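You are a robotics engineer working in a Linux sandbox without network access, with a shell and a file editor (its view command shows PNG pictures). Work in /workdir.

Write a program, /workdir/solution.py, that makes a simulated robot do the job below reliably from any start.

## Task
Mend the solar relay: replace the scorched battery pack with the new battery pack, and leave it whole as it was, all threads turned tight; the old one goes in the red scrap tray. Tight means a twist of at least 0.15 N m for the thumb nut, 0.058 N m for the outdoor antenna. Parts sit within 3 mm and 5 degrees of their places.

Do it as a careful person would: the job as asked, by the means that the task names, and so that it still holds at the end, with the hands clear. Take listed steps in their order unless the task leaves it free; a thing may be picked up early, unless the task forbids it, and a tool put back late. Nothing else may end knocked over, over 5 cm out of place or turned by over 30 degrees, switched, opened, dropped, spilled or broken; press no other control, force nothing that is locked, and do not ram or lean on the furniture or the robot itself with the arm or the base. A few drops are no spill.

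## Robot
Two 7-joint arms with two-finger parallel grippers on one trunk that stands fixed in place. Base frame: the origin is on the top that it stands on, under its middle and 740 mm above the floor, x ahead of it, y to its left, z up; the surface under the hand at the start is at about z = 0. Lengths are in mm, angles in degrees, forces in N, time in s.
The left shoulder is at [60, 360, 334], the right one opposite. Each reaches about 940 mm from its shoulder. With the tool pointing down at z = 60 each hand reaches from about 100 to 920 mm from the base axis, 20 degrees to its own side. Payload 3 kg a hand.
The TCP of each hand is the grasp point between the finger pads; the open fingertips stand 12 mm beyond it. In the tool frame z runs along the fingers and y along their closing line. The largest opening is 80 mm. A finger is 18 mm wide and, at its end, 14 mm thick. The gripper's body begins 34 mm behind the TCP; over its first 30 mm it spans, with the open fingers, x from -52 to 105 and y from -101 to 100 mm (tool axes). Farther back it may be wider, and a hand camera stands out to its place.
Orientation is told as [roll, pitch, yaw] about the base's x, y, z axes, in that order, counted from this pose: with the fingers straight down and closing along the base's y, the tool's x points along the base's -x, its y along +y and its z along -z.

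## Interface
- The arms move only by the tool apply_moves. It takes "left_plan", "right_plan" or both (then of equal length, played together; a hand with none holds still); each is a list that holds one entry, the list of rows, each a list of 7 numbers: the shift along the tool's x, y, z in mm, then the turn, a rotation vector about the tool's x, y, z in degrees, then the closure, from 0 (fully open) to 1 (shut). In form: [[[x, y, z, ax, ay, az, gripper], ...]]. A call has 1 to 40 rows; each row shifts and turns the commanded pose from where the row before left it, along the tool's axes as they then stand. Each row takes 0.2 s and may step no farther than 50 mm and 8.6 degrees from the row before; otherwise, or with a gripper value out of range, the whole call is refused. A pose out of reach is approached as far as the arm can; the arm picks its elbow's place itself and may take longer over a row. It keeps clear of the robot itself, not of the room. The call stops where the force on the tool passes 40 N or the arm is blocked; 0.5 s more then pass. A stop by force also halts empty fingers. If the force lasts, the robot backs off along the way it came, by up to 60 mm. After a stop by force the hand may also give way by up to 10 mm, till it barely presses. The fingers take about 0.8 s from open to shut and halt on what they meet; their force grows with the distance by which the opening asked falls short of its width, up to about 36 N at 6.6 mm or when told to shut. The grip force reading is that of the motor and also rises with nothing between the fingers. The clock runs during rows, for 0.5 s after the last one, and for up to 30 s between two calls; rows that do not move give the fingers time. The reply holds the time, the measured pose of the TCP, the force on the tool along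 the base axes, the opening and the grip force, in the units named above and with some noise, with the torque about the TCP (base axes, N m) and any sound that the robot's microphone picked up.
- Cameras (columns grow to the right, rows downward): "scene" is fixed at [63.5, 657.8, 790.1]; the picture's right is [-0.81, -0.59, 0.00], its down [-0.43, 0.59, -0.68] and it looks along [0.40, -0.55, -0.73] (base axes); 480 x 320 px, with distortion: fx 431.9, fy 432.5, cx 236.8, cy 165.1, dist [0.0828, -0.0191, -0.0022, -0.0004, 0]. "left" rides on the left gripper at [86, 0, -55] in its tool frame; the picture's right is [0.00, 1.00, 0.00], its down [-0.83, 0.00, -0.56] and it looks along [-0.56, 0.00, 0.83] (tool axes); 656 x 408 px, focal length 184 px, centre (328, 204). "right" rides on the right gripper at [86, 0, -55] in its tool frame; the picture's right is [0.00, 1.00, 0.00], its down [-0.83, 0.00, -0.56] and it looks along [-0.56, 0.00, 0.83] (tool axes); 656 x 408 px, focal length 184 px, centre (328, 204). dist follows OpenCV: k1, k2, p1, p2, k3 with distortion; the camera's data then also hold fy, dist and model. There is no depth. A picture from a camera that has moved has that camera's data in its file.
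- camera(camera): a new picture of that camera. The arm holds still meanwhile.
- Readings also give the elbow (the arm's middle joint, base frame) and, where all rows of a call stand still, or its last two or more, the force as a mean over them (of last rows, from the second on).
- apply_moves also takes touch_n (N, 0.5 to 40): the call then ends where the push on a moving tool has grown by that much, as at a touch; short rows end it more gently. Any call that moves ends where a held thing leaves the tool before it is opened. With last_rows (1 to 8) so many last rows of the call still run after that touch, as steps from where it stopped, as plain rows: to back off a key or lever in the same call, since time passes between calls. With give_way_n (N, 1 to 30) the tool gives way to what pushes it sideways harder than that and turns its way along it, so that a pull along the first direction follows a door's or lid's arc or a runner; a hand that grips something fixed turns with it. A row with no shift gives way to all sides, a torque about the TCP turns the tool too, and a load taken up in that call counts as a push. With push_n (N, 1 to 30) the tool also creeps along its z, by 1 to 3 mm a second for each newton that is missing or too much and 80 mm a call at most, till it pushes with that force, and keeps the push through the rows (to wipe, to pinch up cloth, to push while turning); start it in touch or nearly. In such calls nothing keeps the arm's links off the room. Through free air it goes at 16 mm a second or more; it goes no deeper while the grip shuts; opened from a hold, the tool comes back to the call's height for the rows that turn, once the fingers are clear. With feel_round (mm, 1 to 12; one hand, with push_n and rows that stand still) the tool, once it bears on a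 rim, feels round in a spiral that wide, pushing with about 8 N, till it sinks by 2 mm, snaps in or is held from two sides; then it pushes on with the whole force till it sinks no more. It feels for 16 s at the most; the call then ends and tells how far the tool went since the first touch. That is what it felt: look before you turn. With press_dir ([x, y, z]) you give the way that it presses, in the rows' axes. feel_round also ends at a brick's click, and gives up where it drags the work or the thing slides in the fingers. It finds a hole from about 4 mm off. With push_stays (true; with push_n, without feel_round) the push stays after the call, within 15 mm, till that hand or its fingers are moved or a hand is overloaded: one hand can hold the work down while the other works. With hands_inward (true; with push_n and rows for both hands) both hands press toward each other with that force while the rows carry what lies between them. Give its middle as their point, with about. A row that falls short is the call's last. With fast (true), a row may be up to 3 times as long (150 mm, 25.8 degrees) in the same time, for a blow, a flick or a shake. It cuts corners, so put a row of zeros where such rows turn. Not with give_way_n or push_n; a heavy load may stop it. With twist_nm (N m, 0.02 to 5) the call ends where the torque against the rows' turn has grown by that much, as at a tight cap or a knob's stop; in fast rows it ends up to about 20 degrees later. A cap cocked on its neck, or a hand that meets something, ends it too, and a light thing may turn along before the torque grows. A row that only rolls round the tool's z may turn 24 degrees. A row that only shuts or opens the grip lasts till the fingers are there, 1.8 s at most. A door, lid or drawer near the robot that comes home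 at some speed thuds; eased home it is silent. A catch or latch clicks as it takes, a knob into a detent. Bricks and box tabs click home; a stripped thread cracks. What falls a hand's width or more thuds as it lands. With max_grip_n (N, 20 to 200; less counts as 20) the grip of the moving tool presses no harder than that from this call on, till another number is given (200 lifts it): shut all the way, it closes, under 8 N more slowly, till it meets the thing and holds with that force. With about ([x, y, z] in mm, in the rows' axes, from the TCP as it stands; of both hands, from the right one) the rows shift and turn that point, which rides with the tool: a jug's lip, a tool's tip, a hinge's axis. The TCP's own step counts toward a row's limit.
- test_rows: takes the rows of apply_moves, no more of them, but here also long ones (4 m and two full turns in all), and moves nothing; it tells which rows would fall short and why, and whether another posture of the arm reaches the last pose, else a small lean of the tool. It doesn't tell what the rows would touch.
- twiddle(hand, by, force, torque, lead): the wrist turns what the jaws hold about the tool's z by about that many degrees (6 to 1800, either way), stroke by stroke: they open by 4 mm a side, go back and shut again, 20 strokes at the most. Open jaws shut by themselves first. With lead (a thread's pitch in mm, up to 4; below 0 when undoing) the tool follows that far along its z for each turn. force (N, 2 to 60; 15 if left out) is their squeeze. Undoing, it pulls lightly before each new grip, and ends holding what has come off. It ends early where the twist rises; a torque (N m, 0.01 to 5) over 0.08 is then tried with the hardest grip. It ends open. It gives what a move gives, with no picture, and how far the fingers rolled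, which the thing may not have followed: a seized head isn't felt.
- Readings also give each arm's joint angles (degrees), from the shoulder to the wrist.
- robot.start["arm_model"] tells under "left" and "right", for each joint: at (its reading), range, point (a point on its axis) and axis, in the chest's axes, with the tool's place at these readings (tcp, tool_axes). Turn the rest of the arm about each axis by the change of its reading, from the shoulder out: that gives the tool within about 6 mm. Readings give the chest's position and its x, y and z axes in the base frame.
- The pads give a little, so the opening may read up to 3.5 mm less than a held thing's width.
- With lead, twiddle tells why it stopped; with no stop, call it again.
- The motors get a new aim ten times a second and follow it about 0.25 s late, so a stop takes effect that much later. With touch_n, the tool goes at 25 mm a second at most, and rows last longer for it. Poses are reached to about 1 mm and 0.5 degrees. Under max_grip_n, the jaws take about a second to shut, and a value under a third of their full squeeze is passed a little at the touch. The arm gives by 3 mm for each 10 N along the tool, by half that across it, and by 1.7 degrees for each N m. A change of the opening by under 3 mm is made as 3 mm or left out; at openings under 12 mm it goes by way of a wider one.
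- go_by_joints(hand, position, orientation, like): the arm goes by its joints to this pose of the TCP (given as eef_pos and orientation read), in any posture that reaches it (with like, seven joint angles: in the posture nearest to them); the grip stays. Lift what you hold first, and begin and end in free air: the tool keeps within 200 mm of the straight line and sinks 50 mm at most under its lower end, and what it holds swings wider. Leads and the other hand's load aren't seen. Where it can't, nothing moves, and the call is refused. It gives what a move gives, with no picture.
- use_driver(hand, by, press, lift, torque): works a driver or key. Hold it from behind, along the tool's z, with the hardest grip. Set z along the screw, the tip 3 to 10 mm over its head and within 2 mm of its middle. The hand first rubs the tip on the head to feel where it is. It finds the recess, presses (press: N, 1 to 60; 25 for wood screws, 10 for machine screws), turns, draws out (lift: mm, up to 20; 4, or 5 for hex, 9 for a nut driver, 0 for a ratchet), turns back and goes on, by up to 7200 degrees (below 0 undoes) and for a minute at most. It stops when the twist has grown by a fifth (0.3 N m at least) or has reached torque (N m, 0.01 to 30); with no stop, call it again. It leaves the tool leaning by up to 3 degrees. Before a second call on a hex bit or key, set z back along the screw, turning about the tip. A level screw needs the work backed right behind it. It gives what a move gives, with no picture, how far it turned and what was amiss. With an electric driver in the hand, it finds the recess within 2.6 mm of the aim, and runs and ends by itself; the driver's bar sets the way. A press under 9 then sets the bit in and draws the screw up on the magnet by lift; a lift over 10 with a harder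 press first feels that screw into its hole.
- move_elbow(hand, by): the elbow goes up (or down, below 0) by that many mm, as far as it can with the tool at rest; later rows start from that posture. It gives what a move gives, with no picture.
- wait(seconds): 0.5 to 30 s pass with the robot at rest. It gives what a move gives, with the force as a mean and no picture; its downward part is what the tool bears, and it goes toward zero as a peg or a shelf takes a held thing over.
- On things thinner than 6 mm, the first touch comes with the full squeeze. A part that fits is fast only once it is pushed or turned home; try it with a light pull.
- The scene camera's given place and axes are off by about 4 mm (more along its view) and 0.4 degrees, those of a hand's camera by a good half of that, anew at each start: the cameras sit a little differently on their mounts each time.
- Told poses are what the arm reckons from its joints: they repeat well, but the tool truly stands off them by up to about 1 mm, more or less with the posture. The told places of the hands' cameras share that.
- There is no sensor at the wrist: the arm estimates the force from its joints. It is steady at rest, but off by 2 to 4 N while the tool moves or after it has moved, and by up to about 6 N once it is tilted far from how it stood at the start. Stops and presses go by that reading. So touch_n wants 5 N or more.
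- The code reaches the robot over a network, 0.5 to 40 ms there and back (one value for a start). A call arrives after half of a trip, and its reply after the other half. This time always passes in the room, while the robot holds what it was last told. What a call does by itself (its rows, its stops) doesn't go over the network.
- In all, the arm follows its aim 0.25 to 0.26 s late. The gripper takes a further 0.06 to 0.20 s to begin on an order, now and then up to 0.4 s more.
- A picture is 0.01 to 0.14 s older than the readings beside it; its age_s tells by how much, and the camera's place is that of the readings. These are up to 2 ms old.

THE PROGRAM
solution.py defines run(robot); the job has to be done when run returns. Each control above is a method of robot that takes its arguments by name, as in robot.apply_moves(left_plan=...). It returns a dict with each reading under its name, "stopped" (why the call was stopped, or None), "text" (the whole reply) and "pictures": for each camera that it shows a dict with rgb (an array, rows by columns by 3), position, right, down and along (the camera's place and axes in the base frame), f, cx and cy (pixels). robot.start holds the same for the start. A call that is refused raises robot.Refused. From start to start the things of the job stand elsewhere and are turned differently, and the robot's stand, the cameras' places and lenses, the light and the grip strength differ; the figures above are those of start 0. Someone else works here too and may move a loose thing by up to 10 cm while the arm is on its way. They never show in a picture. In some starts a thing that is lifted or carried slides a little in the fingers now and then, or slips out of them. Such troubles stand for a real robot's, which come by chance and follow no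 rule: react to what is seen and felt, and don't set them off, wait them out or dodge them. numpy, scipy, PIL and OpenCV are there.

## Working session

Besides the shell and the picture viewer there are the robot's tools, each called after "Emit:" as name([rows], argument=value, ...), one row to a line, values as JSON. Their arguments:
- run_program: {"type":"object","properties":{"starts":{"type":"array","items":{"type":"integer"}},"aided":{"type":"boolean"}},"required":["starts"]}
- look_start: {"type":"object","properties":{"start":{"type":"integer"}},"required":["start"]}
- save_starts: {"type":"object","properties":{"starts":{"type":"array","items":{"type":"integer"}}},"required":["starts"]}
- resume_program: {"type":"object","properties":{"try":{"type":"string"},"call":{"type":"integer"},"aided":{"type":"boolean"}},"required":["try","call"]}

Start 0 reads:
clock: 0.0
left_eef_pos: [523.8, 417.9, 319.8]
left_orientation: [0.0, 0.0, 0.0]
left_contact_force: [0.0, 0.0, 0.0]
left_wrist_torque: [0.0, 0.0, 0.0]
left_grip_width: 80.0
left_gripper_force: 0.1
left_joint angles: [-7.4, -12.9, 0.3, 134.9, 0.1, 58.0, -7.2]
left_elbow: [70.0, 360.9, 660.0]
right_eef_pos: [522.4, -151.8, 365.7]
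right_orientation: [0.1, 0.0, -0.1]
right_contact_force: [0.0, 0.0, 0.0]
right_wrist_torque: [0.0, 0.0, 0.0]
right_grip_width: 80.0
right_gripper_force: 0.1
right_joint angles: [19.1, -8.3, 4.9, 123.1, 0.9, 65.3, 23.6]
right_elbow: [90.9, -342.0, 659.1]
chest position: [0.1, 0.1, 334.0]
chest axes: [[1.0, 0.0, 0.0], [0.0, 1.0, 0.0], [0.0, 0.0, 1.0]]
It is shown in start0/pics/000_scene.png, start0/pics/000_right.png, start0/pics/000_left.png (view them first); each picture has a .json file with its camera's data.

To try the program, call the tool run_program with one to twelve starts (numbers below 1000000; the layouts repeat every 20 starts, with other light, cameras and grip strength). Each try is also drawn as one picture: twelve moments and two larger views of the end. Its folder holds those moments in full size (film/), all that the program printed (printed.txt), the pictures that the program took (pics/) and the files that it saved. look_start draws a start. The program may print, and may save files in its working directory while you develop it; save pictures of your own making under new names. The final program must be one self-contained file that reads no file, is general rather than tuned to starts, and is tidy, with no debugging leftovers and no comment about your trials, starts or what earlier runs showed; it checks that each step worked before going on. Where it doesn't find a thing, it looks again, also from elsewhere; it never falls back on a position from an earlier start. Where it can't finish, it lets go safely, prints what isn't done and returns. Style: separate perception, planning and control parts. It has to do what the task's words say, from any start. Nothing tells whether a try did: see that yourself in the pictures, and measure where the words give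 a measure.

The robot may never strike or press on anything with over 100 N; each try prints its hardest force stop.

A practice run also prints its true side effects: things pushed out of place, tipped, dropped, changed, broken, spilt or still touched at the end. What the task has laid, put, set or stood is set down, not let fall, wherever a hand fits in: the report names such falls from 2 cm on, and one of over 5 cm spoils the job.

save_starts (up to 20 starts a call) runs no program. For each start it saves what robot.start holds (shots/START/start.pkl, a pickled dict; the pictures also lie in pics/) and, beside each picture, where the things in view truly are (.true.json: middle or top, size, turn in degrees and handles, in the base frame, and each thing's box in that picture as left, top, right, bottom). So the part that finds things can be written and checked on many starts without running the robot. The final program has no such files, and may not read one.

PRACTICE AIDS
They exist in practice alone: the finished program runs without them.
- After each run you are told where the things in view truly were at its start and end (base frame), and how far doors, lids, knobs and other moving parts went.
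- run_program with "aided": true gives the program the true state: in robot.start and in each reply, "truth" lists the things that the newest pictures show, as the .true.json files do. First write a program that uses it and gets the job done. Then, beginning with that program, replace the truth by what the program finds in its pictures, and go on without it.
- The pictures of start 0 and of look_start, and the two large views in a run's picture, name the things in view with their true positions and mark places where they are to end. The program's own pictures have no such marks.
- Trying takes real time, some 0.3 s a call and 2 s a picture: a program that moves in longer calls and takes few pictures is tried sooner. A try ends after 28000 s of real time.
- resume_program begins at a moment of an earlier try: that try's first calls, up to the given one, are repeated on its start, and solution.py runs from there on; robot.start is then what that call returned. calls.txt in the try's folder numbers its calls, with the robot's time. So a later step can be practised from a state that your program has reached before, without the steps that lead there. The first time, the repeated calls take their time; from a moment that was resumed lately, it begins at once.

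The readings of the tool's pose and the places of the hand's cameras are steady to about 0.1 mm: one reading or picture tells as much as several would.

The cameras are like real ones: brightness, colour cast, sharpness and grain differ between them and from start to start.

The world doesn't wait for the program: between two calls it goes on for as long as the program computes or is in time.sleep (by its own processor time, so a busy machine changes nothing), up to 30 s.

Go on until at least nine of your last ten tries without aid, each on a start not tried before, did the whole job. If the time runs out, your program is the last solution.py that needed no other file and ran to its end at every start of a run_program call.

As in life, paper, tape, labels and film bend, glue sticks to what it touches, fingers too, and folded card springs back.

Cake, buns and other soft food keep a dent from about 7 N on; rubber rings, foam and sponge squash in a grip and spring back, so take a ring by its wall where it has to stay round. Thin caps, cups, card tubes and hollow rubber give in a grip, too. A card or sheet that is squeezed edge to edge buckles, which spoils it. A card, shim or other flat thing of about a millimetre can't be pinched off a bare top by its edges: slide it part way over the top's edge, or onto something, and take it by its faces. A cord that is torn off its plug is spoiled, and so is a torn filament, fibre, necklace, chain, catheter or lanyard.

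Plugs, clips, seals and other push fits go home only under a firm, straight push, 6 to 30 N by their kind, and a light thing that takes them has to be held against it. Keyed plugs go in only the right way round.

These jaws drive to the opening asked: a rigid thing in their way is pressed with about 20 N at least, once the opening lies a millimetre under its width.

```bash
cd /workdir; ls -laR . | head -50; cat start0/pics/*.json; nproc; free -g; python3 -c "import cv2, scipy, numpy; print(cv2.__version__, scipy.__version__, numpy.__version__)"; pip list 2>/dev/null
```

```text
.:
total 16
drwxr-xr-x  4 agent agent 4096 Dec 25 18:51 .
drwxr-xr-x 22 root  root  4096 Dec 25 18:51 ..
drwxr-xr-x  2 agent agent 4096 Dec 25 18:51 pics
drwxr-xr-x  3 agent agent 4096 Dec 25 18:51 start0

./pics:
total 8
drwxr-xr-x 2 agent agent 4096 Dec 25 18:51 .
drwxr-xr-x 4 agent agent 4096 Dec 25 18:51 ..

./start0:
total 12
drwxr-xr-x 3 agent agent 4096 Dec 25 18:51 .
drwxr-xr-x 4 agent agent 4096 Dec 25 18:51 ..
drwxr-xr-x 2 agent agent 4096 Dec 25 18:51 pics

./start0/pics:
total 928
drwxr-xr-x 2 agent agent   4096 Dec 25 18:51 .
drwxr-xr-x 3 agent agent   4096 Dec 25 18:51 ..
-rw-r--r-- 1 agent agent    192 Jan  1  1970 000_left.json
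-rw-r--r-- 1 agent agent 329816 Jan  1  1970 000_left.png
-rw-r--r-- 1 agent agent    190 Jan  1  1970 000_right.json
-rw-r--r-- 1 agent agent 357381 Jan  1  1970 000_right.png
-rw-r--r-- 1 agent agent    274 Jan  1  1970 000_scene.json
-rw-r--r-- 1 agent agent 235485 Jan  1  1970 000_scene.png
{"position": [438.7, 418.4, 374.1], "right": [0.0017, 1.0, 0.0009], "down": [0.8261, -0.002, 0.5634], "along": [0.5634, -0.0003, -0.8261], "f": 183.8, "cx": 328.0, "cy": 204.0, "age_s": 0.066}{"position": [436.9, -151.3, 420.0], "right": [0.0021, 1.0, 0.0022], "down": [0.8264, -0.003, 0.563], "along": [0.563, 0.0007, -0.8264], "f": 183.8, "cx": 328.0, "cy": 204.0, "age_s": 0.069}{"position": [63.5, 657.8, 790.1], "right": [-0.8105, -0.5858, 0.0], "down": [-0.428, 0.5922, -0.6828], "along": [0.3999, -0.5534, -0.7306], "f": 431.9, "cx": 236.8, "cy": 165.1, "fy": 432.5, "dist": [0.0828, -0.0191, -0.0022, -0.0004, 0], "model": "radial", "age_s": 0.084}2
               total        used        free      shared  buff/cache   available
Mem:               3           0           3           0           0           3
Swap:              0           0           0
4.12.0 1.16.1 2.3.5
```

View /workdir/start0/pics/000_scene.png

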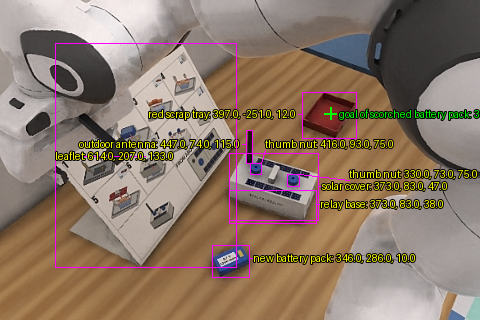

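View /workdir/start0/pics/000_right.png

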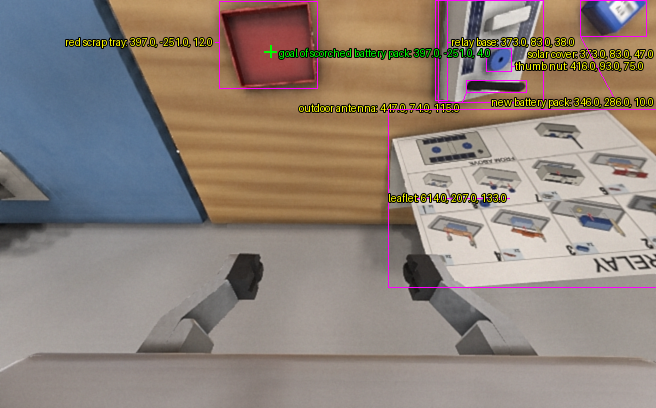

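View /workdir/start0/pics/000_left.png

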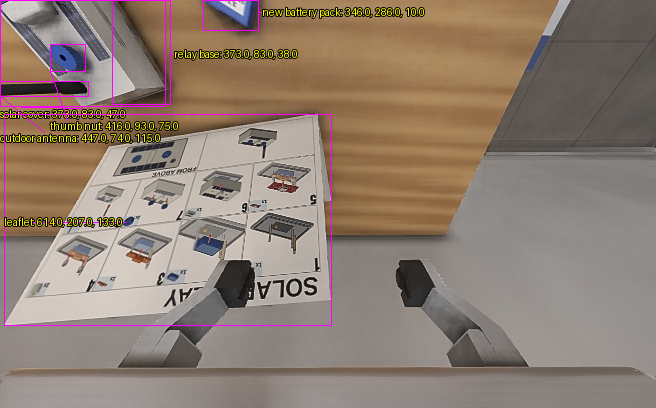

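Emit:
save_starts(starts=[0,1,2,3,4,5,6,7,8,9,10,11,12,13,14,15,16,17,18,19])

```text
shots/0: start.pkl, pics/000_scene.true.json, pics/000_right.true.json, pics/000_left.true.json
shots/1: start.pkl, pics/000_scene.true.json, pics/000_right.true.json, pics/000_left.true.json
shots/2: start.pkl, pics/000_scene.true.json, pics/000_right.true.json, pics/000_left.true.json
shots/3: start.pkl, pics/000_scene.true.json, pics/000_right.true.json, pics/000_left.true.json
shots/4: start.pkl, pics/000_scene.true.json, pics/000_right.true.json, pics/000_left.true.json
shots/5: start.pkl, pics/000_scene.true.json, pics/000_right.true.json, pics/000_left.true.json
shots/6: start.pkl, pics/000_scene.true.json, pics/000_right.true.json, pics/000_left.true.json
shots/7: start.pkl, pics/000_scene.true.json, pics/000_right.true.json, pics/000_left.true.json
shots/8: start.pkl, pics/000_scene.true.json, pics/000_right.true.json, pics/000_left.true.json
shots/9: start.pkl, pics/000_scene.true.json, pics/000_right.true.json, pics/000_left.true.json
shots/10: start.pkl, pics/000_scene.true.json, pics/000_right.true.json, pics/000_left.true.json
shots/11: start.pkl, pics/000_scene.true.json, pics/000_right.true.json, pics/000_left.true.json
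shots/12: start.pkl, pics/000_scene.true.json, pics/000_right.true.json, pics/000_left.true.json
shots/13: start.pkl, pics/000_scene.true.json, pics/000_right.true.json, pics/000_left.true.json
shots/14: start.pkl, pics/000_scene.true.json, pics/000_right.true.json, pics/000_left.true.json
shots/15: start.pkl, pics/000_scene.true.json, pics/000_right.true.json, pics/000_left.true.json
shots/16: start.pkl, pics/000_scene.true.json, pics/000_right.true.json, pics/000_left.true.json
shots/17: start.pkl, pics/000_scene.true.json, pics/000_right.true.json, pics/000_left.true.json
shots/18: start.pkl, pics/000_scene.true.json, pics/000_right.true.json, pics/000_left.true.json
shots/19: start.pkl, pics/000_scene.true.json, pics/000_right.true.json, pics/000_left.true.json
```

```bash
cd /workdir; ls shots/0/pics; cat shots/0/pics/000_scene.true.json; echo; python3 -c "
import pickle
s=pickle.load(open('shots/0/start.pkl','rb'))
for k,v in s.items():
    if k=='pictures':
        for c,p in v.items(): print(c,{a:(b if a!='rgb' else b.shape) for a,b in p.items()})
    else: print(k,repr(v))
"
python3 -c "
from PIL import Image
W=Image.new('RGB',(480*4,320*5))
for i in range(20):
    W.paste(Image.open(f'shots/{i}/pics/000_scene.png'),((i%4)*480,(i//4)*320))
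W.save('pics/all_scene.png')
"
```

```text
000_left.json
000_left.png
000_left.true.json
000_right.json
000_right.png
000_right.true.json
000_scene.json
000_scene.png
000_scene.true.json
{"time_s": 0.0, "things": [{"name": "relay base", "centre": [373.0, 83.0, 38.0], "size": [184.0, 100.0, 76.0], "yaw": -167.0, "tilt": 0, "foot_top_z": [0.0, 76.0], "box": [229, 190, 316, 223]}, {"name": "solar cover", "centre": [373.0, 83.0, 47.0], "size": [180.0, 96.0, 75.0], "yaw": -167.0, "tilt": 0, "foot_top_z": [10.0, 85.0], "box": [229, 153, 318, 220]}, {"name": "new battery pack", "centre": [346.0, 286.0, 10.0], "size": [68.0, 38.0, 20.0], "yaw": -117.0, "tilt": 0, "foot_top_z": [0.0, 20.0], "box": [212, 245, 249, 277]}, {"name": "thumb nut", "centre": [416.0, 93.0, 75.0], "size": [25.0, 25.0, 16.0], "yaw": -167.0, "tilt": 0, "foot_top_z": [67.0, 83.0], "box": [250, 163, 261, 174]}, {"name": "thumb nut", "centre": [330.0, 73.0, 75.0], "size": [25.0, 25.0, 16.0], "yaw": -167.0, "tilt": 0, "foot_top_z": [67.0, 83.0], "box": [287, 174, 299, 186]}, {"name": "outdoor antenna", "centre": [447.0, 74.0, 115.0], "size": [15.0, 15.0, 96.0], "yaw": -167.0, "tilt": 0, "foot_top_z": [67.0, 163.0], "box": [246, 130, 252, 163]}, {"name": "red scrap tray", "top": [397.0, -251.0, 4.0], "size": [130.0, 90.0], "yaw": -86.0}, {"name": "leaflet", "centre": [614.0, 207.0, 133.0], "size": [420.0, 193.0, 265.0], "yaw": -82.0, "tilt": 0, "foot_top_z": [0.0, 265.0], "box": [55, 43, 236, 267]}, {"name": "red scrap tray", "centre": [397.0, -251.0, 12.0], "size": [140.0, 100.0, 24.0], "yaw": -86.0, "tilt": 0, "foot_top_z": [0.0, 24.0], "box": [302, 92, 356, 138]}]}
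stopped None
text 'clock: 0.0\nleft_eef_pos: [523.8, 417.9, 319.8]\nleft_orientation: [0.0, 0.0, 0.0]\nleft_contact_force: [0.0, 0.0, 0.0]\nleft_wrist_torque: [0.0, 0.0, 0.0]\nleft_grip_width: 80.0\nleft_gripper_force: 0.1\nleft_joint angles: [-7.4, -12.9, 0.3, 134.9, 0.1, 58.0, -7.2]\nleft_elbow: [70.0, 360.9, 660.0]\nright_eef_pos: [522.4, -151.8, 365.7]\nright_orientation: [0.1, 0.0, -0.1]\nright_contact_force: [0.0, 0.0, 0.0]\nright_wrist_torque: [0.0, 0.0, 0.0]\nright_grip_width: 80.0\nright_gripper_force: 0.1\nright_joint angles: [19.1, -8.3, 4.9, 123.1, 0.9, 65.3, 23.6]\nright_elbow: [90.9, -342.0, 659.1]\nchest position: [0.1, 0.1, 334.0]\nchest axes: [[1.0, 0.0, 0.0], [0.0, 1.0, 0.0], [0.0, 0.0, 1.0]]'
clock 0.0
left_eef_pos [523.8, 417.9, 319.8]
left_orientation [0.0, 0.0, 0.0]
left_contact_force [0.0, 0.0, 0.0]
left_wrist_torque [0.0, 0.0, 0.0]
left_grip_width 80.0
left_gripper_force 0.1
left_joint angles [-7.4, -12.9, 0.3, 134.9, 0.1, 58.0, -7.2]
left_elbow [70.0, 360.9, 660.0]
right_eef_pos [522.4, -151.8, 365.7]
right_orientation [0.1, 0.0, -0.1]
right_contact_force [0.0, 0.0, 0.0]
right_wrist_torque [0.0, 0.0, 0.0]
right_grip_width 80.0
right_gripper_force 0.1
right_joint angles [19.1, -8.3, 4.9, 123.1, 0.9, 65.3, 23.6]
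right_elbow [90.9, -342.0, 659.1]
chest position [0.1, 0.1, 334.0]
chest axes [[1.0, 0.0, 0.0], [0.0, 1.0, 0.0], [0.0, 0.0, 1.0]]
scene {'position': array([ 63.5, 657.8, 790.1]), 'right': array([-0.8105, -0.5858,  0.    ]), 'down': array([-0.428 ,  0.5922, -0.6828]), 'along': array([ 0.3999, -0.5534, -0.7306]), 'f': 431.9, 'cx': 236.8, 'cy': 165.1, 'fy': 432.5, 'dist': array([ 0.0828, -0.0191, -0.0022, -0.0004,  0.    ]), 'model': 'radial', 'age_s': 0.084, 'rgb': (320, 480, 3)}
right {'position': array([ 436.9, -151.3,  420. ]), 'right': array([0.0021, 1.    , 0.0022]), 'down': array([ 0.8264, -0.003 ,  0.563 ]), 'along': array([ 5.630e-01,  7.000e-04, -8.264e-01]), 'f': 183.8, 'cx': 328.0, 'cy': 204.0, 'age_s': 0.069, 'rgb': (408, 656, 3)}
left {'position': array([438.7, 418.4, 374.1]), 'right': array([1.7e-03, 1.0e+00, 9.0e-04]), 'down': array([ 0.8261, -0.002 ,  0.5634]), 'along': array([ 5.634e-01, -3.000e-04, -8.261e-01]), 'f': 183.8, 'cx': 328.0, 'cy': 204.0, 'age_s': 0.066, 'rgb': (408, 656, 3)}
arm_model {'left': {'at': [-7.41, -12.87, 0.29, 134.88, 0.06, 58.01, -7.19], 'range': [[-164.0, 164.0], [-99.0, 99.0], [-164.0, 164.0], [6.0, 174.0], [-164.0, 164.0], [-33.0, 179.0], [-209.0, 119.0]], 'point': [[60.0, 360.0, 0.0], [60.0, 360.0, 0.0], [-9.8, 350.9, 308.1], [70.0, 360.9, 326.5], [436.5, 406.9, 192.9], [436.5, 406.9, 192.9], [523.7, 417.9, 85.8]], 'axis': [[0.0, 0.0, -1.0], [-0.1291, 0.9916, 0.0], [0.2209, 0.0287, -0.9749], [-0.1242, 0.9923, 0.0011], [-0.8413, -0.1059, 0.5301], [-0.1247, 0.9922, 0.0003], [0.0003, -0.0002, 1.0]], 'slides': [False, False, False, False, False, False, False], 'tcp': [523.7, 417.9, -14.2], 'tool_axes': [[-1.0, 0.0004, 0.0003], [0.0004, 1.0, 0.0002], [-0.0003, 0.0002, -1.0]]}, 'right': {'at': [19.07, -8.34, 4.92, 123.06, 0.89, 65.26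, 23.63], 'range': [[-164.0, 164.0], [-99.0, 99.0], [-164.0, 164.0], [6.0, 174.0], [-164.0, 164.0], [-33.0, 179.0], [-209.0, 119.0]], 'point': [[60.0, -360.0, 0.0], [60.0, -360.0, 0.0], [16.7, -375.0, 312.7], [91.2, -341.7, 324.6], [442.0, -187.2, 238.8], [442.0, -187.2, 238.8], [522.6, -151.9, 131.8]], 'axis': [[0.0, 0.0, 1.0], [-0.3267, 0.9451, 0.0], [-0.1371, -0.0474, 0.9894], [-0.4057, 0.9139, -0.0124], [0.8322, 0.3637, -0.4186], [-0.3998, 0.9166, 0.0016], [-0.0007, 0.0014, -1.0]], 'slides': [False, False, False, False, False, False, False], 'tcp': [522.5, -151.7, 31.8], 'tool_axes': [[-1.0, 0.0011, 0.0007], [0.0011, 1.0, 0.0014], [-0.0007, 0.0014, -1.0]]}}
```

View /workdir/pics/all_scene.png

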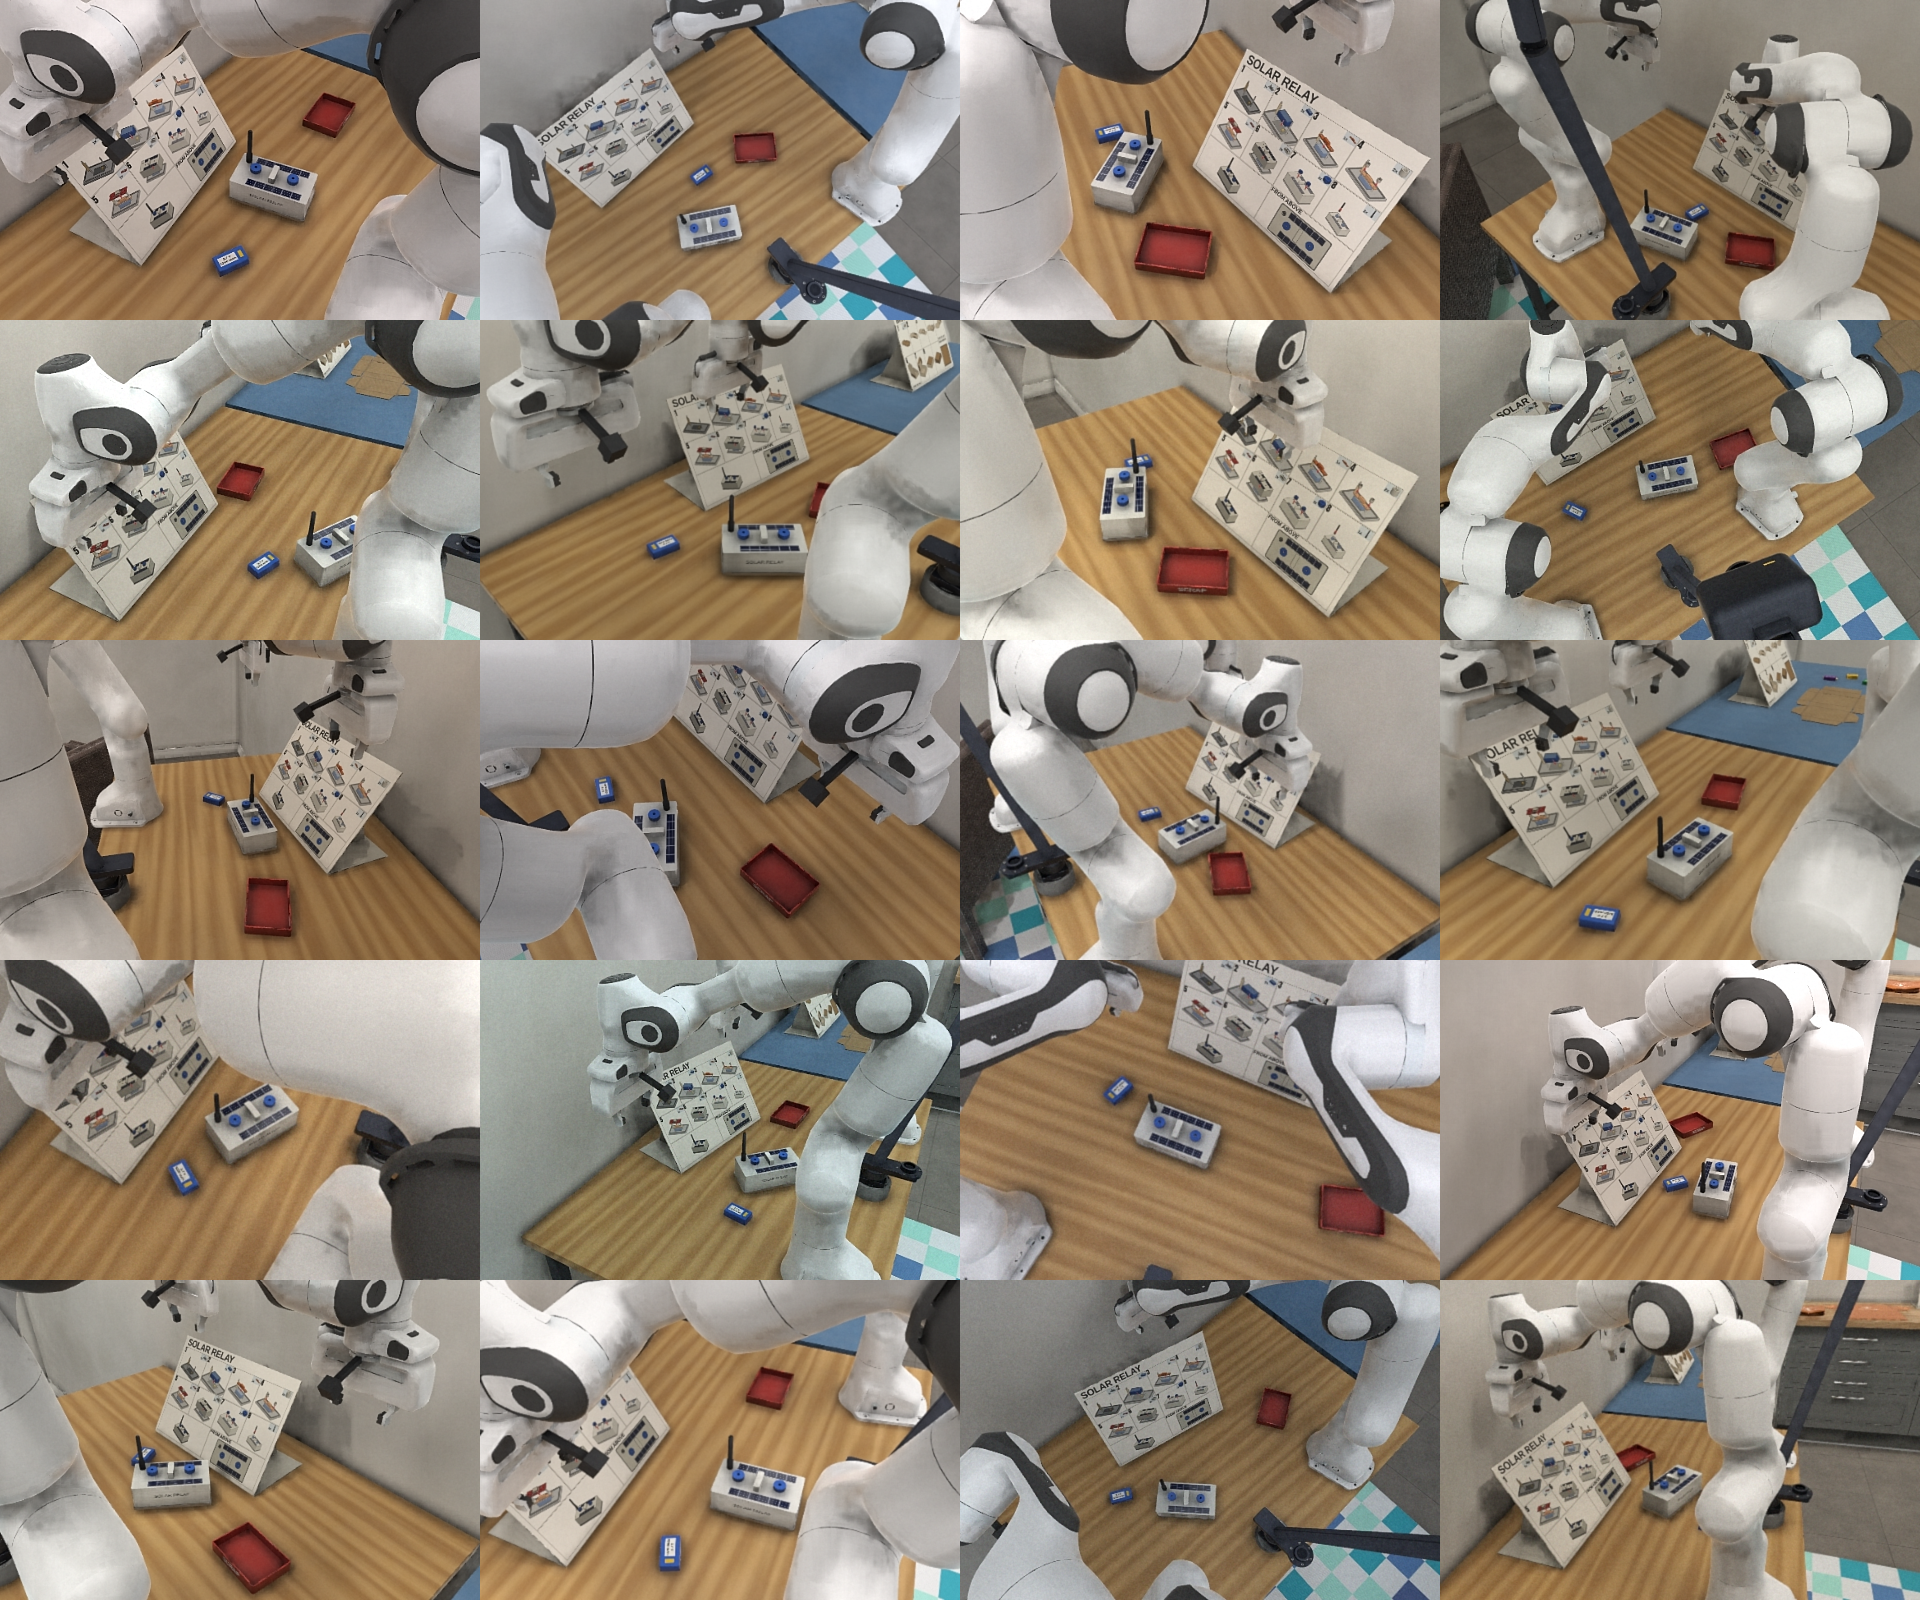

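```bash
cd /workdir; python3 -c "
import json,pickle
for i in range(20):
    th={}
    for c in ['scene','left','right']:
        for t in json.load(open(f'shots/{i}/pics/000_{c}.true.json'))['things']:
            if 'centre' in t: th[(t['name'],tuple(t['centre']))]=t
    s=pickle.load(open(f'shots/{i}/start.pkl','rb'))
    print(i,'L',s['left_eef_pos'],'R',s['right_eef_pos'], s['chest position'], s['arm_model']['left']['point'][0],s['pictures']['left']['f'],s['pictures']['right']['f'], s['pictures']['left']['rgb'].shape)
    for k in sorted(th):
        t=th[k]; print('    ',t['name'],t['centre'],t['size'],t['yaw'])
"

```

```text
0 L [523.8, 417.9, 319.8] R [522.4, -151.8, 365.7] [0.1, 0.1, 334.0] [60.0, 360.0, 0.0] 183.8 183.8 (408, 656, 3)
     leaflet [614.0, 207.0, 133.0] [420.0, 193.0, 265.0] -82.0
     new battery pack [346.0, 286.0, 10.0] [68.0, 38.0, 20.0] -117.0
     outdoor antenna [447.0, 74.0, 115.0] [15.0, 15.0, 96.0] -167.0
     red scrap tray [397.0, -251.0, 12.0] [140.0, 100.0, 24.0] -86.0
     relay base [373.0, 83.0, 38.0] [184.0, 100.0, 76.0] -167.0
     solar cover [373.0, 83.0, 47.0] [180.0, 96.0, 75.0] -167.0
     thumb nut [330.0, 73.0, 75.0] [25.0, 25.0, 16.0] -167.0
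     thumb nut [416.0, 93.0, 75.0] [25.0, 25.0, 16.0] -167.0
1 L [515.2, 430.5, 327.7] R [644.1, -148.0, 284.6] [0.1, 0.0, 334.1] [60.0, 360.0, 0.0] 183.8 183.8 (408, 656, 3)
     leaflet [623.0, 146.0, 133.0] [420.0, 193.0, 265.0] -81.0
     new battery pack [385.0, 22.0, 10.0] [68.0, 38.0, 20.0] -90.0
     outdoor antenna [282.0, 161.0, 115.0] [15.0, 15.0, 96.0] -117.0
     red scrap tray [351.0, -181.0, 12.0] [140.0, 100.0, 24.0] -125.0
     relay base [227.0, 111.0, 38.0] [184.0, 100.0, 76.0] -117.0
     solar cover [227.0, 111.0, 47.0] [180.0, 96.0, 75.0] -117.0
     thumb nut [207.0, 71.0, 75.0] [25.0, 25.0, 16.0] -117.0
     thumb nut [247.0, 150.0, 75.0] [25.0, 25.0, 16.0] -117.0
2 L [551.7, 367.9, 338.9] R [605.0, -121.0, 366.8] [0.0, -0.1, 334.1] [60.0, 360.0, 0.0] 183.8 183.8 (408, 656, 3)
     leaflet [567.0, -148.0, 133.0] [420.0, 193.0, 265.0] -77.0
     new battery pack [282.0, 228.0, 10.0] [68.0, 38.0, 20.0] 177.0
     outdoor antenna [345.0, 91.0, 115.0] [15.0, 15.0, 96.0] -132.0
     relay base [278.0, 56.0, 38.0] [184.0, 100.0, 76.0] -132.0
     solar cover [278.0, 56.0, 47.0] [180.0, 96.0, 75.0] -132.0
     thumb nut [249.0, 24.0, 75.0] [25.0, 25.0, 16.0] -132.0
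     thumb nut [308.0, 89.0, 75.0] [25.0, 25.0, 16.0] -132.0
3 L [449.2, 499.5, 353.0] R [523.7, 31.9, 282.1] [0.1, -0.0, 333.9] [60.0, 360.0, 0.0] 183.8 183.8 (408, 656, 3)
     leaflet [576.0, 55.0, 133.0] [420.0, 193.0, 265.0] -91.0
     new battery pack [329.0, 118.0, 10.0] [68.0, 38.0, 20.0] -13.0
     outdoor antenna [189.0, 202.0, 115.0] [15.0, 15.0, 96.0] -72.0
     red scrap tray [320.0, -94.0, 12.0] [140.0, 100.0, 24.0] -58.0
     relay base [186.0, 128.0, 38.0] [184.0, 100.0, 76.0] -72.0
     solar cover [186.0, 128.0, 47.0] [180.0, 96.0, 75.0] -72.0
     thumb nut [173.0, 170.0, 75.0] [25.0, 25.0, 16.0] -72.0
     thumb nut [199.0, 86.0, 75.0] [25.0, 25.0, 16.0] -72.0
4 L [513.2, 434.3, 271.0] R [569.5, -104.5, 347.5] [-0.2, 0.1, 333.9] [60.0, 360.0, 0.0] 183.8 183.8 (408, 656, 3)
     leaflet [620.0, 232.0, 133.0] [420.0, 193.0, 265.0] -90.0
     new battery pack [321.0, 172.0, 10.0] [68.0, 38.0, 20.0] -113.0
     outdoor antenna [235.0, 114.0, 115.0] [15.0, 15.0, 96.0] -122.0
     red scrap tray [511.0, -96.0, 12.0] [140.0, 100.0, 24.0] -84.0
     relay base [176.0, 68.0, 38.0] [184.0, 100.0, 76.0] -122.0
     solar cover [176.0, 68.0, 47.0] [180.0, 96.0, 75.0] -122.0
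     thumb nut [153.0, 31.0, 75.0] [25.0, 25.0, 16.0] -122.0
     thumb nut [200.0, 105.0, 75.0] [25.0, 25.0, 16.0] -122.0
5 L [424.3, 520.8, 358.5] R [556.1, 63.8, 283.7] [-0.1, 0.0, 334.1] [60.0, 360.0, 0.0] 183.8 183.8 (408, 656, 3)
     leaflet [629.0, -72.0, 133.0] [420.0, 193.0, 265.0] -96.0
     new battery pack [520.0, 317.0, 10.0] [68.0, 38.0, 20.0] 76.0
     outdoor antenna [401.0, 215.0, 115.0] [15.0, 15.0, 96.0] -135.0
     red scrap tray [332.0, -108.0, 12.0] [140.0, 100.0, 24.0] -65.0
     relay base [333.0, 184.0, 38.0] [184.0, 100.0, 76.0] -135.0
     solar cover [333.0, 184.0, 47.0] [180.0, 96.0, 75.0] -135.0
     thumb nut [302.0, 153.0, 75.0] [25.0, 25.0, 16.0] -135.0
     thumb nut [364.0, 215.0, 75.0] [25.0, 25.0, 16.0] -135.0
6 L [491.5, 351.0, 283.4] R [531.4, -176.8, 269.2] [0.1, -0.2, 334.0] [60.0, 360.0, 0.0] 183.8 183.8 (408, 656, 3)
     leaflet [598.0, -187.0, 133.0] [420.0, 193.0, 265.0] -86.0
     new battery pack [445.0, 211.0, 10.0] [68.0, 38.0, 20.0] -9.0
     outdoor antenna [392.0, 113.0, 115.0] [15.0, 15.0, 96.0] -119.0
     red scrap tray [367.0, -178.0, 12.0] [140.0, 100.0, 24.0] -38.0
     relay base [336.0, 65.0, 38.0] [184.0, 100.0, 76.0] -119.0
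     solar cover [336.0, 65.0, 47.0] [180.0, 96.0, 75.0] -119.0
     thumb nut [314.0, 26.0, 75.0] [25.0, 25.0, 16.0] -119.0
     thumb nut [357.0, 103.0, 75.0] [25.0, 25.0, 16.0] -119.0
7 L [521.6, -36.4, 307.8] R [479.6, -470.9, 303.0] [0.2, 0.0, 333.9] [60.0, 360.0, 0.0] 183.8 183.8 (408, 656, 3)
     leaflet [559.0, -13.0, 133.0] [420.0, 193.0, 265.0] -90.0
     new battery pack [338.0, 163.0, 10.0] [68.0, 38.0, 20.0] 31.0
     outdoor antenna [312.0, -80.0, 115.0] [15.0, 15.0, 96.0] -112.0
     red scrap tray [227.0, -377.0, 12.0] [140.0, 100.0, 24.0] -103.0
     relay base [262.0, -135.0, 38.0] [184.0, 100.0, 76.0] -112.0
     solar cover [262.0, -135.0, 47.0] [180.0, 96.0, 75.0] -112.0
     thumb nut [246.0, -176.0, 75.0] [25.0, 25.0, 16.0] -112.0
     thumb nut [279.0, -94.0, 75.0] [25.0, 25.0, 16.0] -112.0
8 L [457.4, 480.6, 370.0] R [523.0, -35.7, 362.2] [0.0, -0.2, 333.8] [60.0, 360.0, 0.0] 183.8 183.8 (408, 656, 3)
     leaflet [597.0, 183.0, 133.0] [420.0, 193.0, 265.0] -80.0
     new battery pack [303.0, 365.0, 10.0] [68.0, 38.0, 20.0] 140.0
     outdoor antenna [406.0, 238.0, 115.0] [15.0, 15.0, 96.0] -85.0
     red scrap tray [362.0, -110.0, 12.0] [140.0, 100.0, 24.0] -106.0
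     relay base [386.0, 166.0, 38.0] [184.0, 100.0, 76.0] -85.0
     solar cover [386.0, 166.0, 47.0] [180.0, 96.0, 75.0] -85.0
     thumb nut [382.0, 210.0, 75.0] [25.0, 25.0, 16.0] -85.0
     thumb nut [389.0, 122.0, 75.0] [25.0, 25.0, 16.0] -85.0
9 L [575.2, 2.2, 343.2] R [395.8, -421.1, 355.9] [-0.0, -0.0, 334.0] [60.0, 360.0, 0.0] 183.8 183.8 (408, 656, 3)
     leaflet [588.0, 48.0, 133.0] [420.0, 193.0, 265.0] -90.0
     new battery pack [197.0, 105.0, 10.0] [68.0, 38.0, 20.0] 70.0
     outdoor antenna [269.0, -78.0, 115.0] [15.0, 15.0, 96.0] -123.0
     red scrap tray [378.0, -341.0, 12.0] [140.0, 100.0, 24.0] -84.0
     relay base [209.0, -123.0, 38.0] [184.0, 100.0, 76.0] -123.0
     solar cover [209.0, -123.0, 47.0] [180.0, 96.0, 75.0] -123.0
     thumb nut [185.0, -160.0, 75.0] [25.0, 25.0, 16.0] -123.0
     thumb nut [233.0, -86.0, 75.0] [25.0, 25.0, 16.0] -123.0
10 L [603.9, 126.2, 333.0] R [466.4, -274.3, 308.0] [0.0, -0.0, 334.3] [60.0, 360.0, 0.0] 183.8 183.8 (408, 656, 3)
     leaflet [649.0, 16.0, 133.0] [420.0, 193.0, 265.0] -81.0
     new battery pack [344.0, 131.0, 10.0] [68.0, 38.0, 20.0] -9.0
     outdoor antenna [462.0, -83.0, 115.0] [15.0, 15.0, 96.0] -175.0
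     red scrap tray [408.0, -223.0, 12.0] [140.0, 100.0, 24.0] -117.0
     relay base [390.0, -62.0, 38.0] [184.0, 100.0, 76.0] -175.0
     solar cover [390.0, -62.0, 47.0] [180.0, 96.0, 75.0] -175.0
     thumb nut [346.0, -66.0, 75.0] [25.0, 25.0, 16.0] -175.0
     thumb nut [434.0, -59.0, 75.0] [25.0, 25.0, 16.0] -175.0
11 L [495.1, 348.8, 349.2] R [555.8, -66.6, 310.1] [0.1, -0.2, 334.1] [60.0, 360.0, 0.0] 183.8 183.8 (408, 656, 3)
     leaflet [663.0, 69.0, 133.0] [420.0, 193.0, 265.0] -90.0
     new battery pack [430.0, 301.0, 10.0] [68.0, 38.0, 20.0] 17.0
     outdoor antenna [386.0, 153.0, 115.0] [15.0, 15.0, 96.0] -99.0
     red scrap tray [408.0, -233.0, 12.0] [140.0, 100.0, 24.0] -79.0
     relay base [349.0, 88.0, 38.0] [184.0, 100.0, 76.0] -99.0
     solar cover [349.0, 88.0, 47.0] [180.0, 96.0, 75.0] -99.0
     thumb nut [342.0, 45.0, 75.0] [25.0, 25.0, 16.0] -99.0
     thumb nut [356.0, 132.0, 75.0] [25.0, 25.0, 16.0] -99.0
12 L [454.1, 248.2, 347.9] R [506.5, -103.8, 320.3] [0.0, -0.0, 334.0] [60.0, 360.0, 0.0] 183.8 183.8 (408, 656, 3)
     leaflet [549.0, 72.0, 133.0] [420.0, 193.0, 265.0] -95.0
     new battery pack [361.0, 225.0, 10.0] [68.0, 38.0, 20.0] 145.0
     outdoor antenna [339.0, 99.0, 115.0] [15.0, 15.0, 96.0] -122.0
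     red scrap tray [445.0, -264.0, 12.0] [140.0, 100.0, 24.0] -105.0
     relay base [280.0, 54.0, 38.0] [184.0, 100.0, 76.0] -122.0
     solar cover [280.0, 54.0, 47.0] [180.0, 96.0, 75.0] -122.0
     thumb nut [257.0, 17.0, 75.0] [25.0, 25.0, 16.0] -122.0
     thumb nut [304.0, 91.0, 75.0] [25.0, 25.0, 16.0] -122.0
13 L [491.0, 412.9, 349.6] R [525.6, -131.2, 351.1] [0.0, 0.1, 334.0] [60.0, 360.0, 0.0] 183.8 183.8 (408, 656, 3)
     leaflet [569.0, -28.0, 133.0] [420.0, 193.0, 265.0] -102.0
     new battery pack [290.0, 276.0, 10.0] [68.0, 38.0, 20.0] 172.0
     outdoor antenna [347.0, 123.0, 115.0] [15.0, 15.0, 96.0] -136.0
     red scrap tray [341.0, -278.0, 12.0] [140.0, 100.0, 24.0] -93.0
     relay base [279.0, 93.0, 38.0] [184.0, 100.0, 76.0] -136.0
     solar cover [279.0, 93.0, 47.0] [180.0, 96.0, 75.0] -136.0
     thumb nut [247.0, 62.0, 75.0] [25.0, 25.0, 16.0] -136.0
     thumb nut [310.0, 123.0, 75.0] [25.0, 25.0, 16.0] -136.0
14 L [465.0, 251.4, 348.7] R [486.3, -179.0, 358.8] [-0.2, 0.0, 333.8] [60.0, 360.0, 0.0] 183.8 183.8 (408, 656, 3)
     leaflet [657.0, -48.0, 133.0] [420.0, 193.0, 265.0] -96.0
     new battery pack [432.0, 249.0, 10.0] [68.0, 38.0, 20.0] 156.0
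     outdoor antenna [395.0, 135.0, 115.0] [15.0, 15.0, 96.0] -93.0
     red scrap tray [324.0, -364.0, 12.0] [140.0, 100.0, 24.0] -79.0
     relay base [365.0, 67.0, 38.0] [184.0, 100.0, 76.0] -93.0
     solar cover [365.0, 67.0, 47.0] [180.0, 96.0, 75.0] -93.0
     thumb nut [362.0, 23.0, 75.0] [25.0, 25.0, 16.0] -93.0
     thumb nut [367.0, 111.0, 75.0] [25.0, 25.0, 16.0] -93.0
15 L [594.0, 252.3, 289.2] R [571.0, -199.9, 343.2] [-0.0, -0.1, 334.1] [60.0, 360.0, 0.0] 183.8 183.8 (408, 656, 3)
     leaflet [610.0, 44.0, 133.0] [420.0, 193.0, 265.0] -92.0
     new battery pack [445.0, 34.0, 10.0] [68.0, 38.0, 20.0] 46.0
     outdoor antenna [334.0, 102.0, 115.0] [15.0, 15.0, 96.0] -82.0
     red scrap tray [533.0, -307.0, 12.0] [140.0, 100.0, 24.0] -121.0
     relay base [319.0, 29.0, 38.0] [184.0, 100.0, 76.0] -82.0
     solar cover [319.0, 29.0, 47.0] [180.0, 96.0, 75.0] -82.0
     thumb nut [312.0, 73.0, 75.0] [25.0, 25.0, 16.0] -82.0
     thumb nut [325.0, -14.0, 75.0] [25.0, 25.0, 16.0] -82.0
16 L [546.1, 86.1, 366.2] R [548.6, -404.8, 339.0] [-0.0, -0.0, 334.0] [60.0, 360.0, 0.0] 183.8 183.8 (408, 656, 3)
     leaflet [609.0, 32.0, 133.0] [420.0, 193.0, 265.0] -87.0
     new battery pack [400.0, 130.0, 10.0] [68.0, 38.0, 20.0] -150.0
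     outdoor antenna [338.0, 18.0, 115.0] [15.0, 15.0, 96.0] -36.0
     red scrap tray [387.0, -317.0, 12.0] [140.0, 100.0, 24.0] -94.0
     relay base [380.0, -44.0, 38.0] [184.0, 100.0, 76.0] -36.0
     solar cover [380.0, -44.0, 47.0] [180.0, 96.0, 75.0] -36.0
     thumb nut [344.0, -18.0, 75.0] [25.0, 25.0, 16.0] -36.0
     thumb nut [416.0, -70.0, 75.0] [25.0, 25.0, 16.0] -36.0
17 L [469.4, 366.8, 305.6] R [557.1, -80.5, 285.1] [0.1, 0.1, 333.9] [60.0, 360.0, 0.0] 183.8 183.8 (408, 656, 3)
     leaflet [612.0, 149.0, 133.0] [420.0, 193.0, 265.0] -92.0
     new battery pack [349.0, 268.0, 10.0] [68.0, 38.0, 20.0] 113.0
     outdoor antenna [301.0, 62.0, 115.0] [15.0, 15.0, 96.0] -177.0
     red scrap tray [313.0, -301.0, 12.0] [140.0, 100.0, 24.0] -90.0
     relay base [230.0, 84.0, 38.0] [184.0, 100.0, 76.0] -177.0
     solar cover [230.0, 84.0, 47.0] [180.0, 96.0, 75.0] -177.0
     thumb nut [186.0, 82.0, 75.0] [25.0, 25.0, 16.0] -177.0
     thumb nut [274.0, 87.0, 75.0] [25.0, 25.0, 16.0] -177.0
18 L [469.2, 455.3, 355.1] R [656.4, -129.0, 319.5] [0.0, -0.0, 334.0] [60.0, 360.0, 0.0] 183.8 183.8 (408, 656, 3)
     leaflet [553.0, -23.0, 133.0] [420.0, 193.0, 265.0] -102.0
     new battery pack [419.0, 260.0, 10.0] [68.0, 38.0, 20.0] -118.0
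     outdoor antenna [325.0, 149.0, 115.0] [15.0, 15.0, 96.0] -137.0
     relay base [256.0, 120.0, 38.0] [184.0, 100.0, 76.0] -137.0
     solar cover [256.0, 120.0, 47.0] [180.0, 96.0, 75.0] -137.0
     thumb nut [224.0, 90.0, 75.0] [25.0, 25.0, 16.0] -137.0
     thumb nut [288.0, 150.0, 75.0] [25.0, 25.0, 16.0] -137.0
19 L [615.6, 144.5, 334.3] R [536.7, -320.5, 364.6] [0.1, -0.0, 333.9] [60.0, 360.0, 0.0] 183.8 183.8 (408, 656, 3)
     leaflet [559.0, 94.0, 133.0] [420.0, 193.0, 265.0] -96.0
     outdoor antenna [337.0, 20.0, 115.0] [15.0, 15.0, 96.0] -114.0
     red scrap tray [480.0, -237.0, 12.0] [140.0, 100.0, 24.0] -120.0
     relay base [284.0, -34.0, 38.0] [184.0, 100.0, 76.0] -114.0
     solar cover [284.0, -34.0, 47.0] [180.0, 96.0, 75.0] -114.0
     thumb nut [267.0, -74.0, 75.0] [25.0, 25.0, 16.0] -114.0
     thumb nut [302.0, 6.0, 75.0] [25.0, 25.0, 16.0] -114.0
```

```bash
mkdir -p /workdir/dev; cd /workdir; cat > dev/base.py <<'EOF'
import math
import numpy as np
import cv2
from scipy.spatial.transform import Rotation as Rot

R_DOWN = np.diag([-1.0, 1.0, -1.0])

def rpy_to_R(rpy):
    return Rot.from_euler('xyz', rpy, degrees=True).as_matrix() @ R_DOWN

def R_to_rpy(R):
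    return Rot.from_matrix(R @ R_DOWN).as_euler('xyz', degrees=True)

class Bot:
    def __init__(s, robot):
        s.r = robot; s.last = robot.start; s.g = {'left': 1-robot.start['left_grip_width']/80, 'right': 1-robot.start['right_grip_width']/80}
        for h in s.g: s.g[h]=min(1,max(0,s.g[h]))
    def pose(s, h):
        return np.array(s.last[h+'_eef_pos'], float), rpy_to_R(s.last[h+'_orientation'])
    def rows(s, h, wps, step=45, turn=8):
        p, R = s.pose(h); rows = []
        for (q, Q) in wps:
            q = np.array(q, float)
            rv = Rot.from_matrix(R.T @ Q).as_rotvec(degrees=True)
            n = max(1, math.ceil(np.linalg.norm(q-p)/step), math.ceil(np.linalg.norm(rv)/turn))
            d = (q-p)/n; dR = Rot.from_rotvec(rv/n, degrees=True).as_matrix()
            for i in range(n):
                rows.append([*map(float, R.T @ d), *map(float, rv/n), s.g[h]])
                R = R @ dR
            p = q
        return rows
    def show(s, h, tag=''):
        l = s.last
        print(tag, 't', l['clock'], 'pos', l[h+'_eef_pos'], 'ori', l[h+'_orientation'], 'F', l[h+'_contact_force'], 'T', l[h+'_wrist_torque'], 'w', l[h+'_grip_width'], 'gf', l[h+'_gripper_force'], 'J', l[h+'_joint angles'], 'stop', l['stopped'])
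        extra=[x for x in l['text'].split('\n') if not x.startswith(('clock','left_','right_','chest'))]
        if extra: print('     >>', extra)
    def run(s, h, rows, **kw):
        for i in range(0, len(rows), 40):
            s.last = s.r.apply_moves(**{h+'_plan': [rows[i:i+40]]}, **kw)
            s.show(h, 'move')
            if s.last['stopped']: break
        return s.last
    def go(s, h, q, rpy, step=45, **kw):
        return s.run(h, s.rows(h, [(q, rpy_to_R(rpy))], step=step), **kw)
    def grip(s, h, w, **kw):
        s.g[h] = float(min(1,max(0,1-w/80)))
        return s.run(h, [[0,0,0,0,0,0,s.g[h]]], **kw)
    def pic(s, c):
        s.last = s.r.camera(camera=c)
        return s.last['pictures'][c]
EOF
cat > dev/e1.py <<'EOF'
def run(robot):
    b = Bot(robot)
    print(robot.start.get('truth'))
    # leaflet frame
    c = np.array([614.,207,0]); yaw = 8.0
    f = np.array([math.cos(math.radians(yaw)), math.sin(math.radians(yaw)), 0]); l = np.array([-f[1], f[0], 0])
    up = f*math.cos(math.radians(63)) + np.array([0,0,math.sin(math.radians(63))])
    n = np.cross(up, l); n = n if n[2]>0 else -n
    foot = c - f*96
    b.go('right', [450,-400,400],[0,0,0])
    print(b.last.keys(), b.last['pictures'].keys())
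    b.go('left', [480,400,380],[0,0,0])
    rpy=[0,-25,yaw]; R=rpy_to_R(rpy)
    for v in (215,130):
        for u in ((150,50,-50,-150) if v==215 else (-150,-50,50,150)):
            cam = foot + up*v + l*u + n*135
            tcp = cam - R@np.array([86,0,-55.])
            if v==130 and u<0: continue
            b.go('left', tcp, rpy)
            b.pic('left')
        if v==215:
            b.go('left', tcp+[-30,0,30], rpy)
            b.go('left', tcp+[-30,0,30]+l*200, rpy)
EOF
cat dev/base.py dev/e1.py > solution.py
```

```text
(no output)
```

Emit:
run_program(starts=[0], aided=true)

```text
start 0: the program crashed; ended at 5 s after 4 calls; force stops 0; side effects: none; picture: runs/002_start0/film.png
truly, at the start (base frame, mm): relay base middle [373.0, 83.0, 38.0], turned -167.0 degrees; solar cover middle [373.0, 83.0, 47.0], turned -167.0 degrees; new battery pack middle [346.0, 286.0, 10.0], turned -117.0 degrees; thumb nut middle [416.0, 93.0, 75.0], turned -167.0 degrees; thumb nut middle [330.0, 73.0, 75.0], turned -167.0 degrees; outdoor antenna middle [447.0, 74.0, 115.0], turned -167.0 degrees; red scrap tray top [397.0, -251.0, 4.0], turned -86.0 degrees; leaflet middle [614.0, 207.0, 133.0], turned -82.0 degrees; red scrap tray middle [397.0, -251.0, 12.0], turned -86.0 degrees
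truly, at the end (base frame, mm): relay base middle [373.0, 83.0, 38.0], turned -167.0 degrees; solar cover middle [373.0, 83.0, 47.0], turned -167.0 degrees; new battery pack middle [346.0, 286.0, 10.0], turned -117.0 degrees; thumb nut middle [416.0, 93.0, 75.0], turned -167.0 degrees; thumb nut middle [330.0, 73.0, 75.0], turned -167.0 degrees; outdoor antenna middle [447.0, 74.0, 115.0], turned -167.0 degrees; red scrap tray top [397.0, -251.0, 4.0], turned -86.0 degrees; leaflet middle [614.0, 207.0, 133.0], turned -82.0 degrees; red scrap tray middle [397.0, -251.0, 12.0], turned -86.0 degrees
 [447.0, 74.0, 115.0], 'size': [15.0, 15.0, 96.0], 'yaw': -167.0, 'tilt': 0, 'foot_top_z': [67.0, 163.0]}, {'name': 'red scrap tray', 'top': [397.0, -251.0, 4.0], 'size': [130.0, 90.0], 'yaw': -86.0}, {'name': 'leaflet', 'centre': [614.0, 207.0, 133.0], 'size': [420.0, 193.0, 265.0], 'yaw': -82.0, 'tilt': 0, 'foot_top_z': [0.0, 265.0]}, {'name': 'red scrap tray', 'centre': [397.0, -251.0, 12.0], 'size': [140.0, 100.0, 24.0], 'yaw': -86.0, 'tilt': 0, 'foot_top_z': [0.0, 24.0]}]
move t 2.5 pos [450.8, -399.6, 399.9] ori [0.1, 0.0, 0.0] F [-0.7, 0.4, 1.5] T [-0.08, -0.24, 0.0] w 80.0 gf 0.0 J [7.2, -30.4, -11.1, 138.0, -5.7, 72.0, -0.5] stop None
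     >> ["right joints allow a turn about the tool's z of: [130.0, -260.0]"]
dict_keys(['stopped', 'text', 'clock', 'left_eef_pos', 'left_orientation', 'left_contact_force', 'left_wrist_torque', 'left_grip_width', 'left_gripper_force', 'left_joint angles', 'left_elbow', 'right_eef_pos', 'right_orientation', 'right_contact_force', 'right_wrist_torque', 'right_grip_width', 'right_gripper_force', 'right_joint angles', 'right_elbow', "right joints allow a turn about the tool's z of", 'chest position', 'chest axes', 'truth', 'pictures']) dict_keys([])
move t 3.4 pos [479.3, 399.8, 379.7] ori [0.1, -0.1, 0.0] F [-0.7, 0.1, -1.0] T [-0.04, -0.06, -0.17] w 80.0 gf 0.1 J [-6.6, -24.1, 1.1, 136.5, 0.4, 67.5, -5.8] stop None
     >> ["left joints allow a turn about the tool's z of: [260.0, -180.0]"]
move t 4.7 pos [576.0, 353.0, 240.1] ori [0.0, -24.6, 8.3] F [-1.1, -0.1, -0.2] T [-0.01, -0.12, -0.24] w 80.0 gf 0.1 J [-10.7, -4.3, 10.6, 148.1, -12.7, 12.1, 20.2] stop None
     >> ["left joints allow a turn about the tool's z of: [230.0, -100.0]"]
Traceback (most recent call last):
  File "solution.py", line 69, in run
    b.go('left', tcp, rpy)
    ~~~~^^^^^^^^^^^^^^^^^^
  File "solution.py", line 44, in go
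    return s.run(h, s.rows(h, [(q, rpy_to_R(rpy))], step=step), **kw)
                    ~~~~~~^^^^^^^^^^^^^^^^^^^^^^^^^^^^^^^^^^^^
  File "solution.py", line 21, in rows
    p, R = s.pose(h); rows = []
           ~~~~~~^^^
  File "solution.py", line 19, in pose
    return np.array(s.last[h+'_eef_pos'], float), rpy_to_R(s.last[h+'_orientation'])
                    ~~~~~~^^^^^^^^^^^^^^
KeyError: 'left_eef_pos'
```

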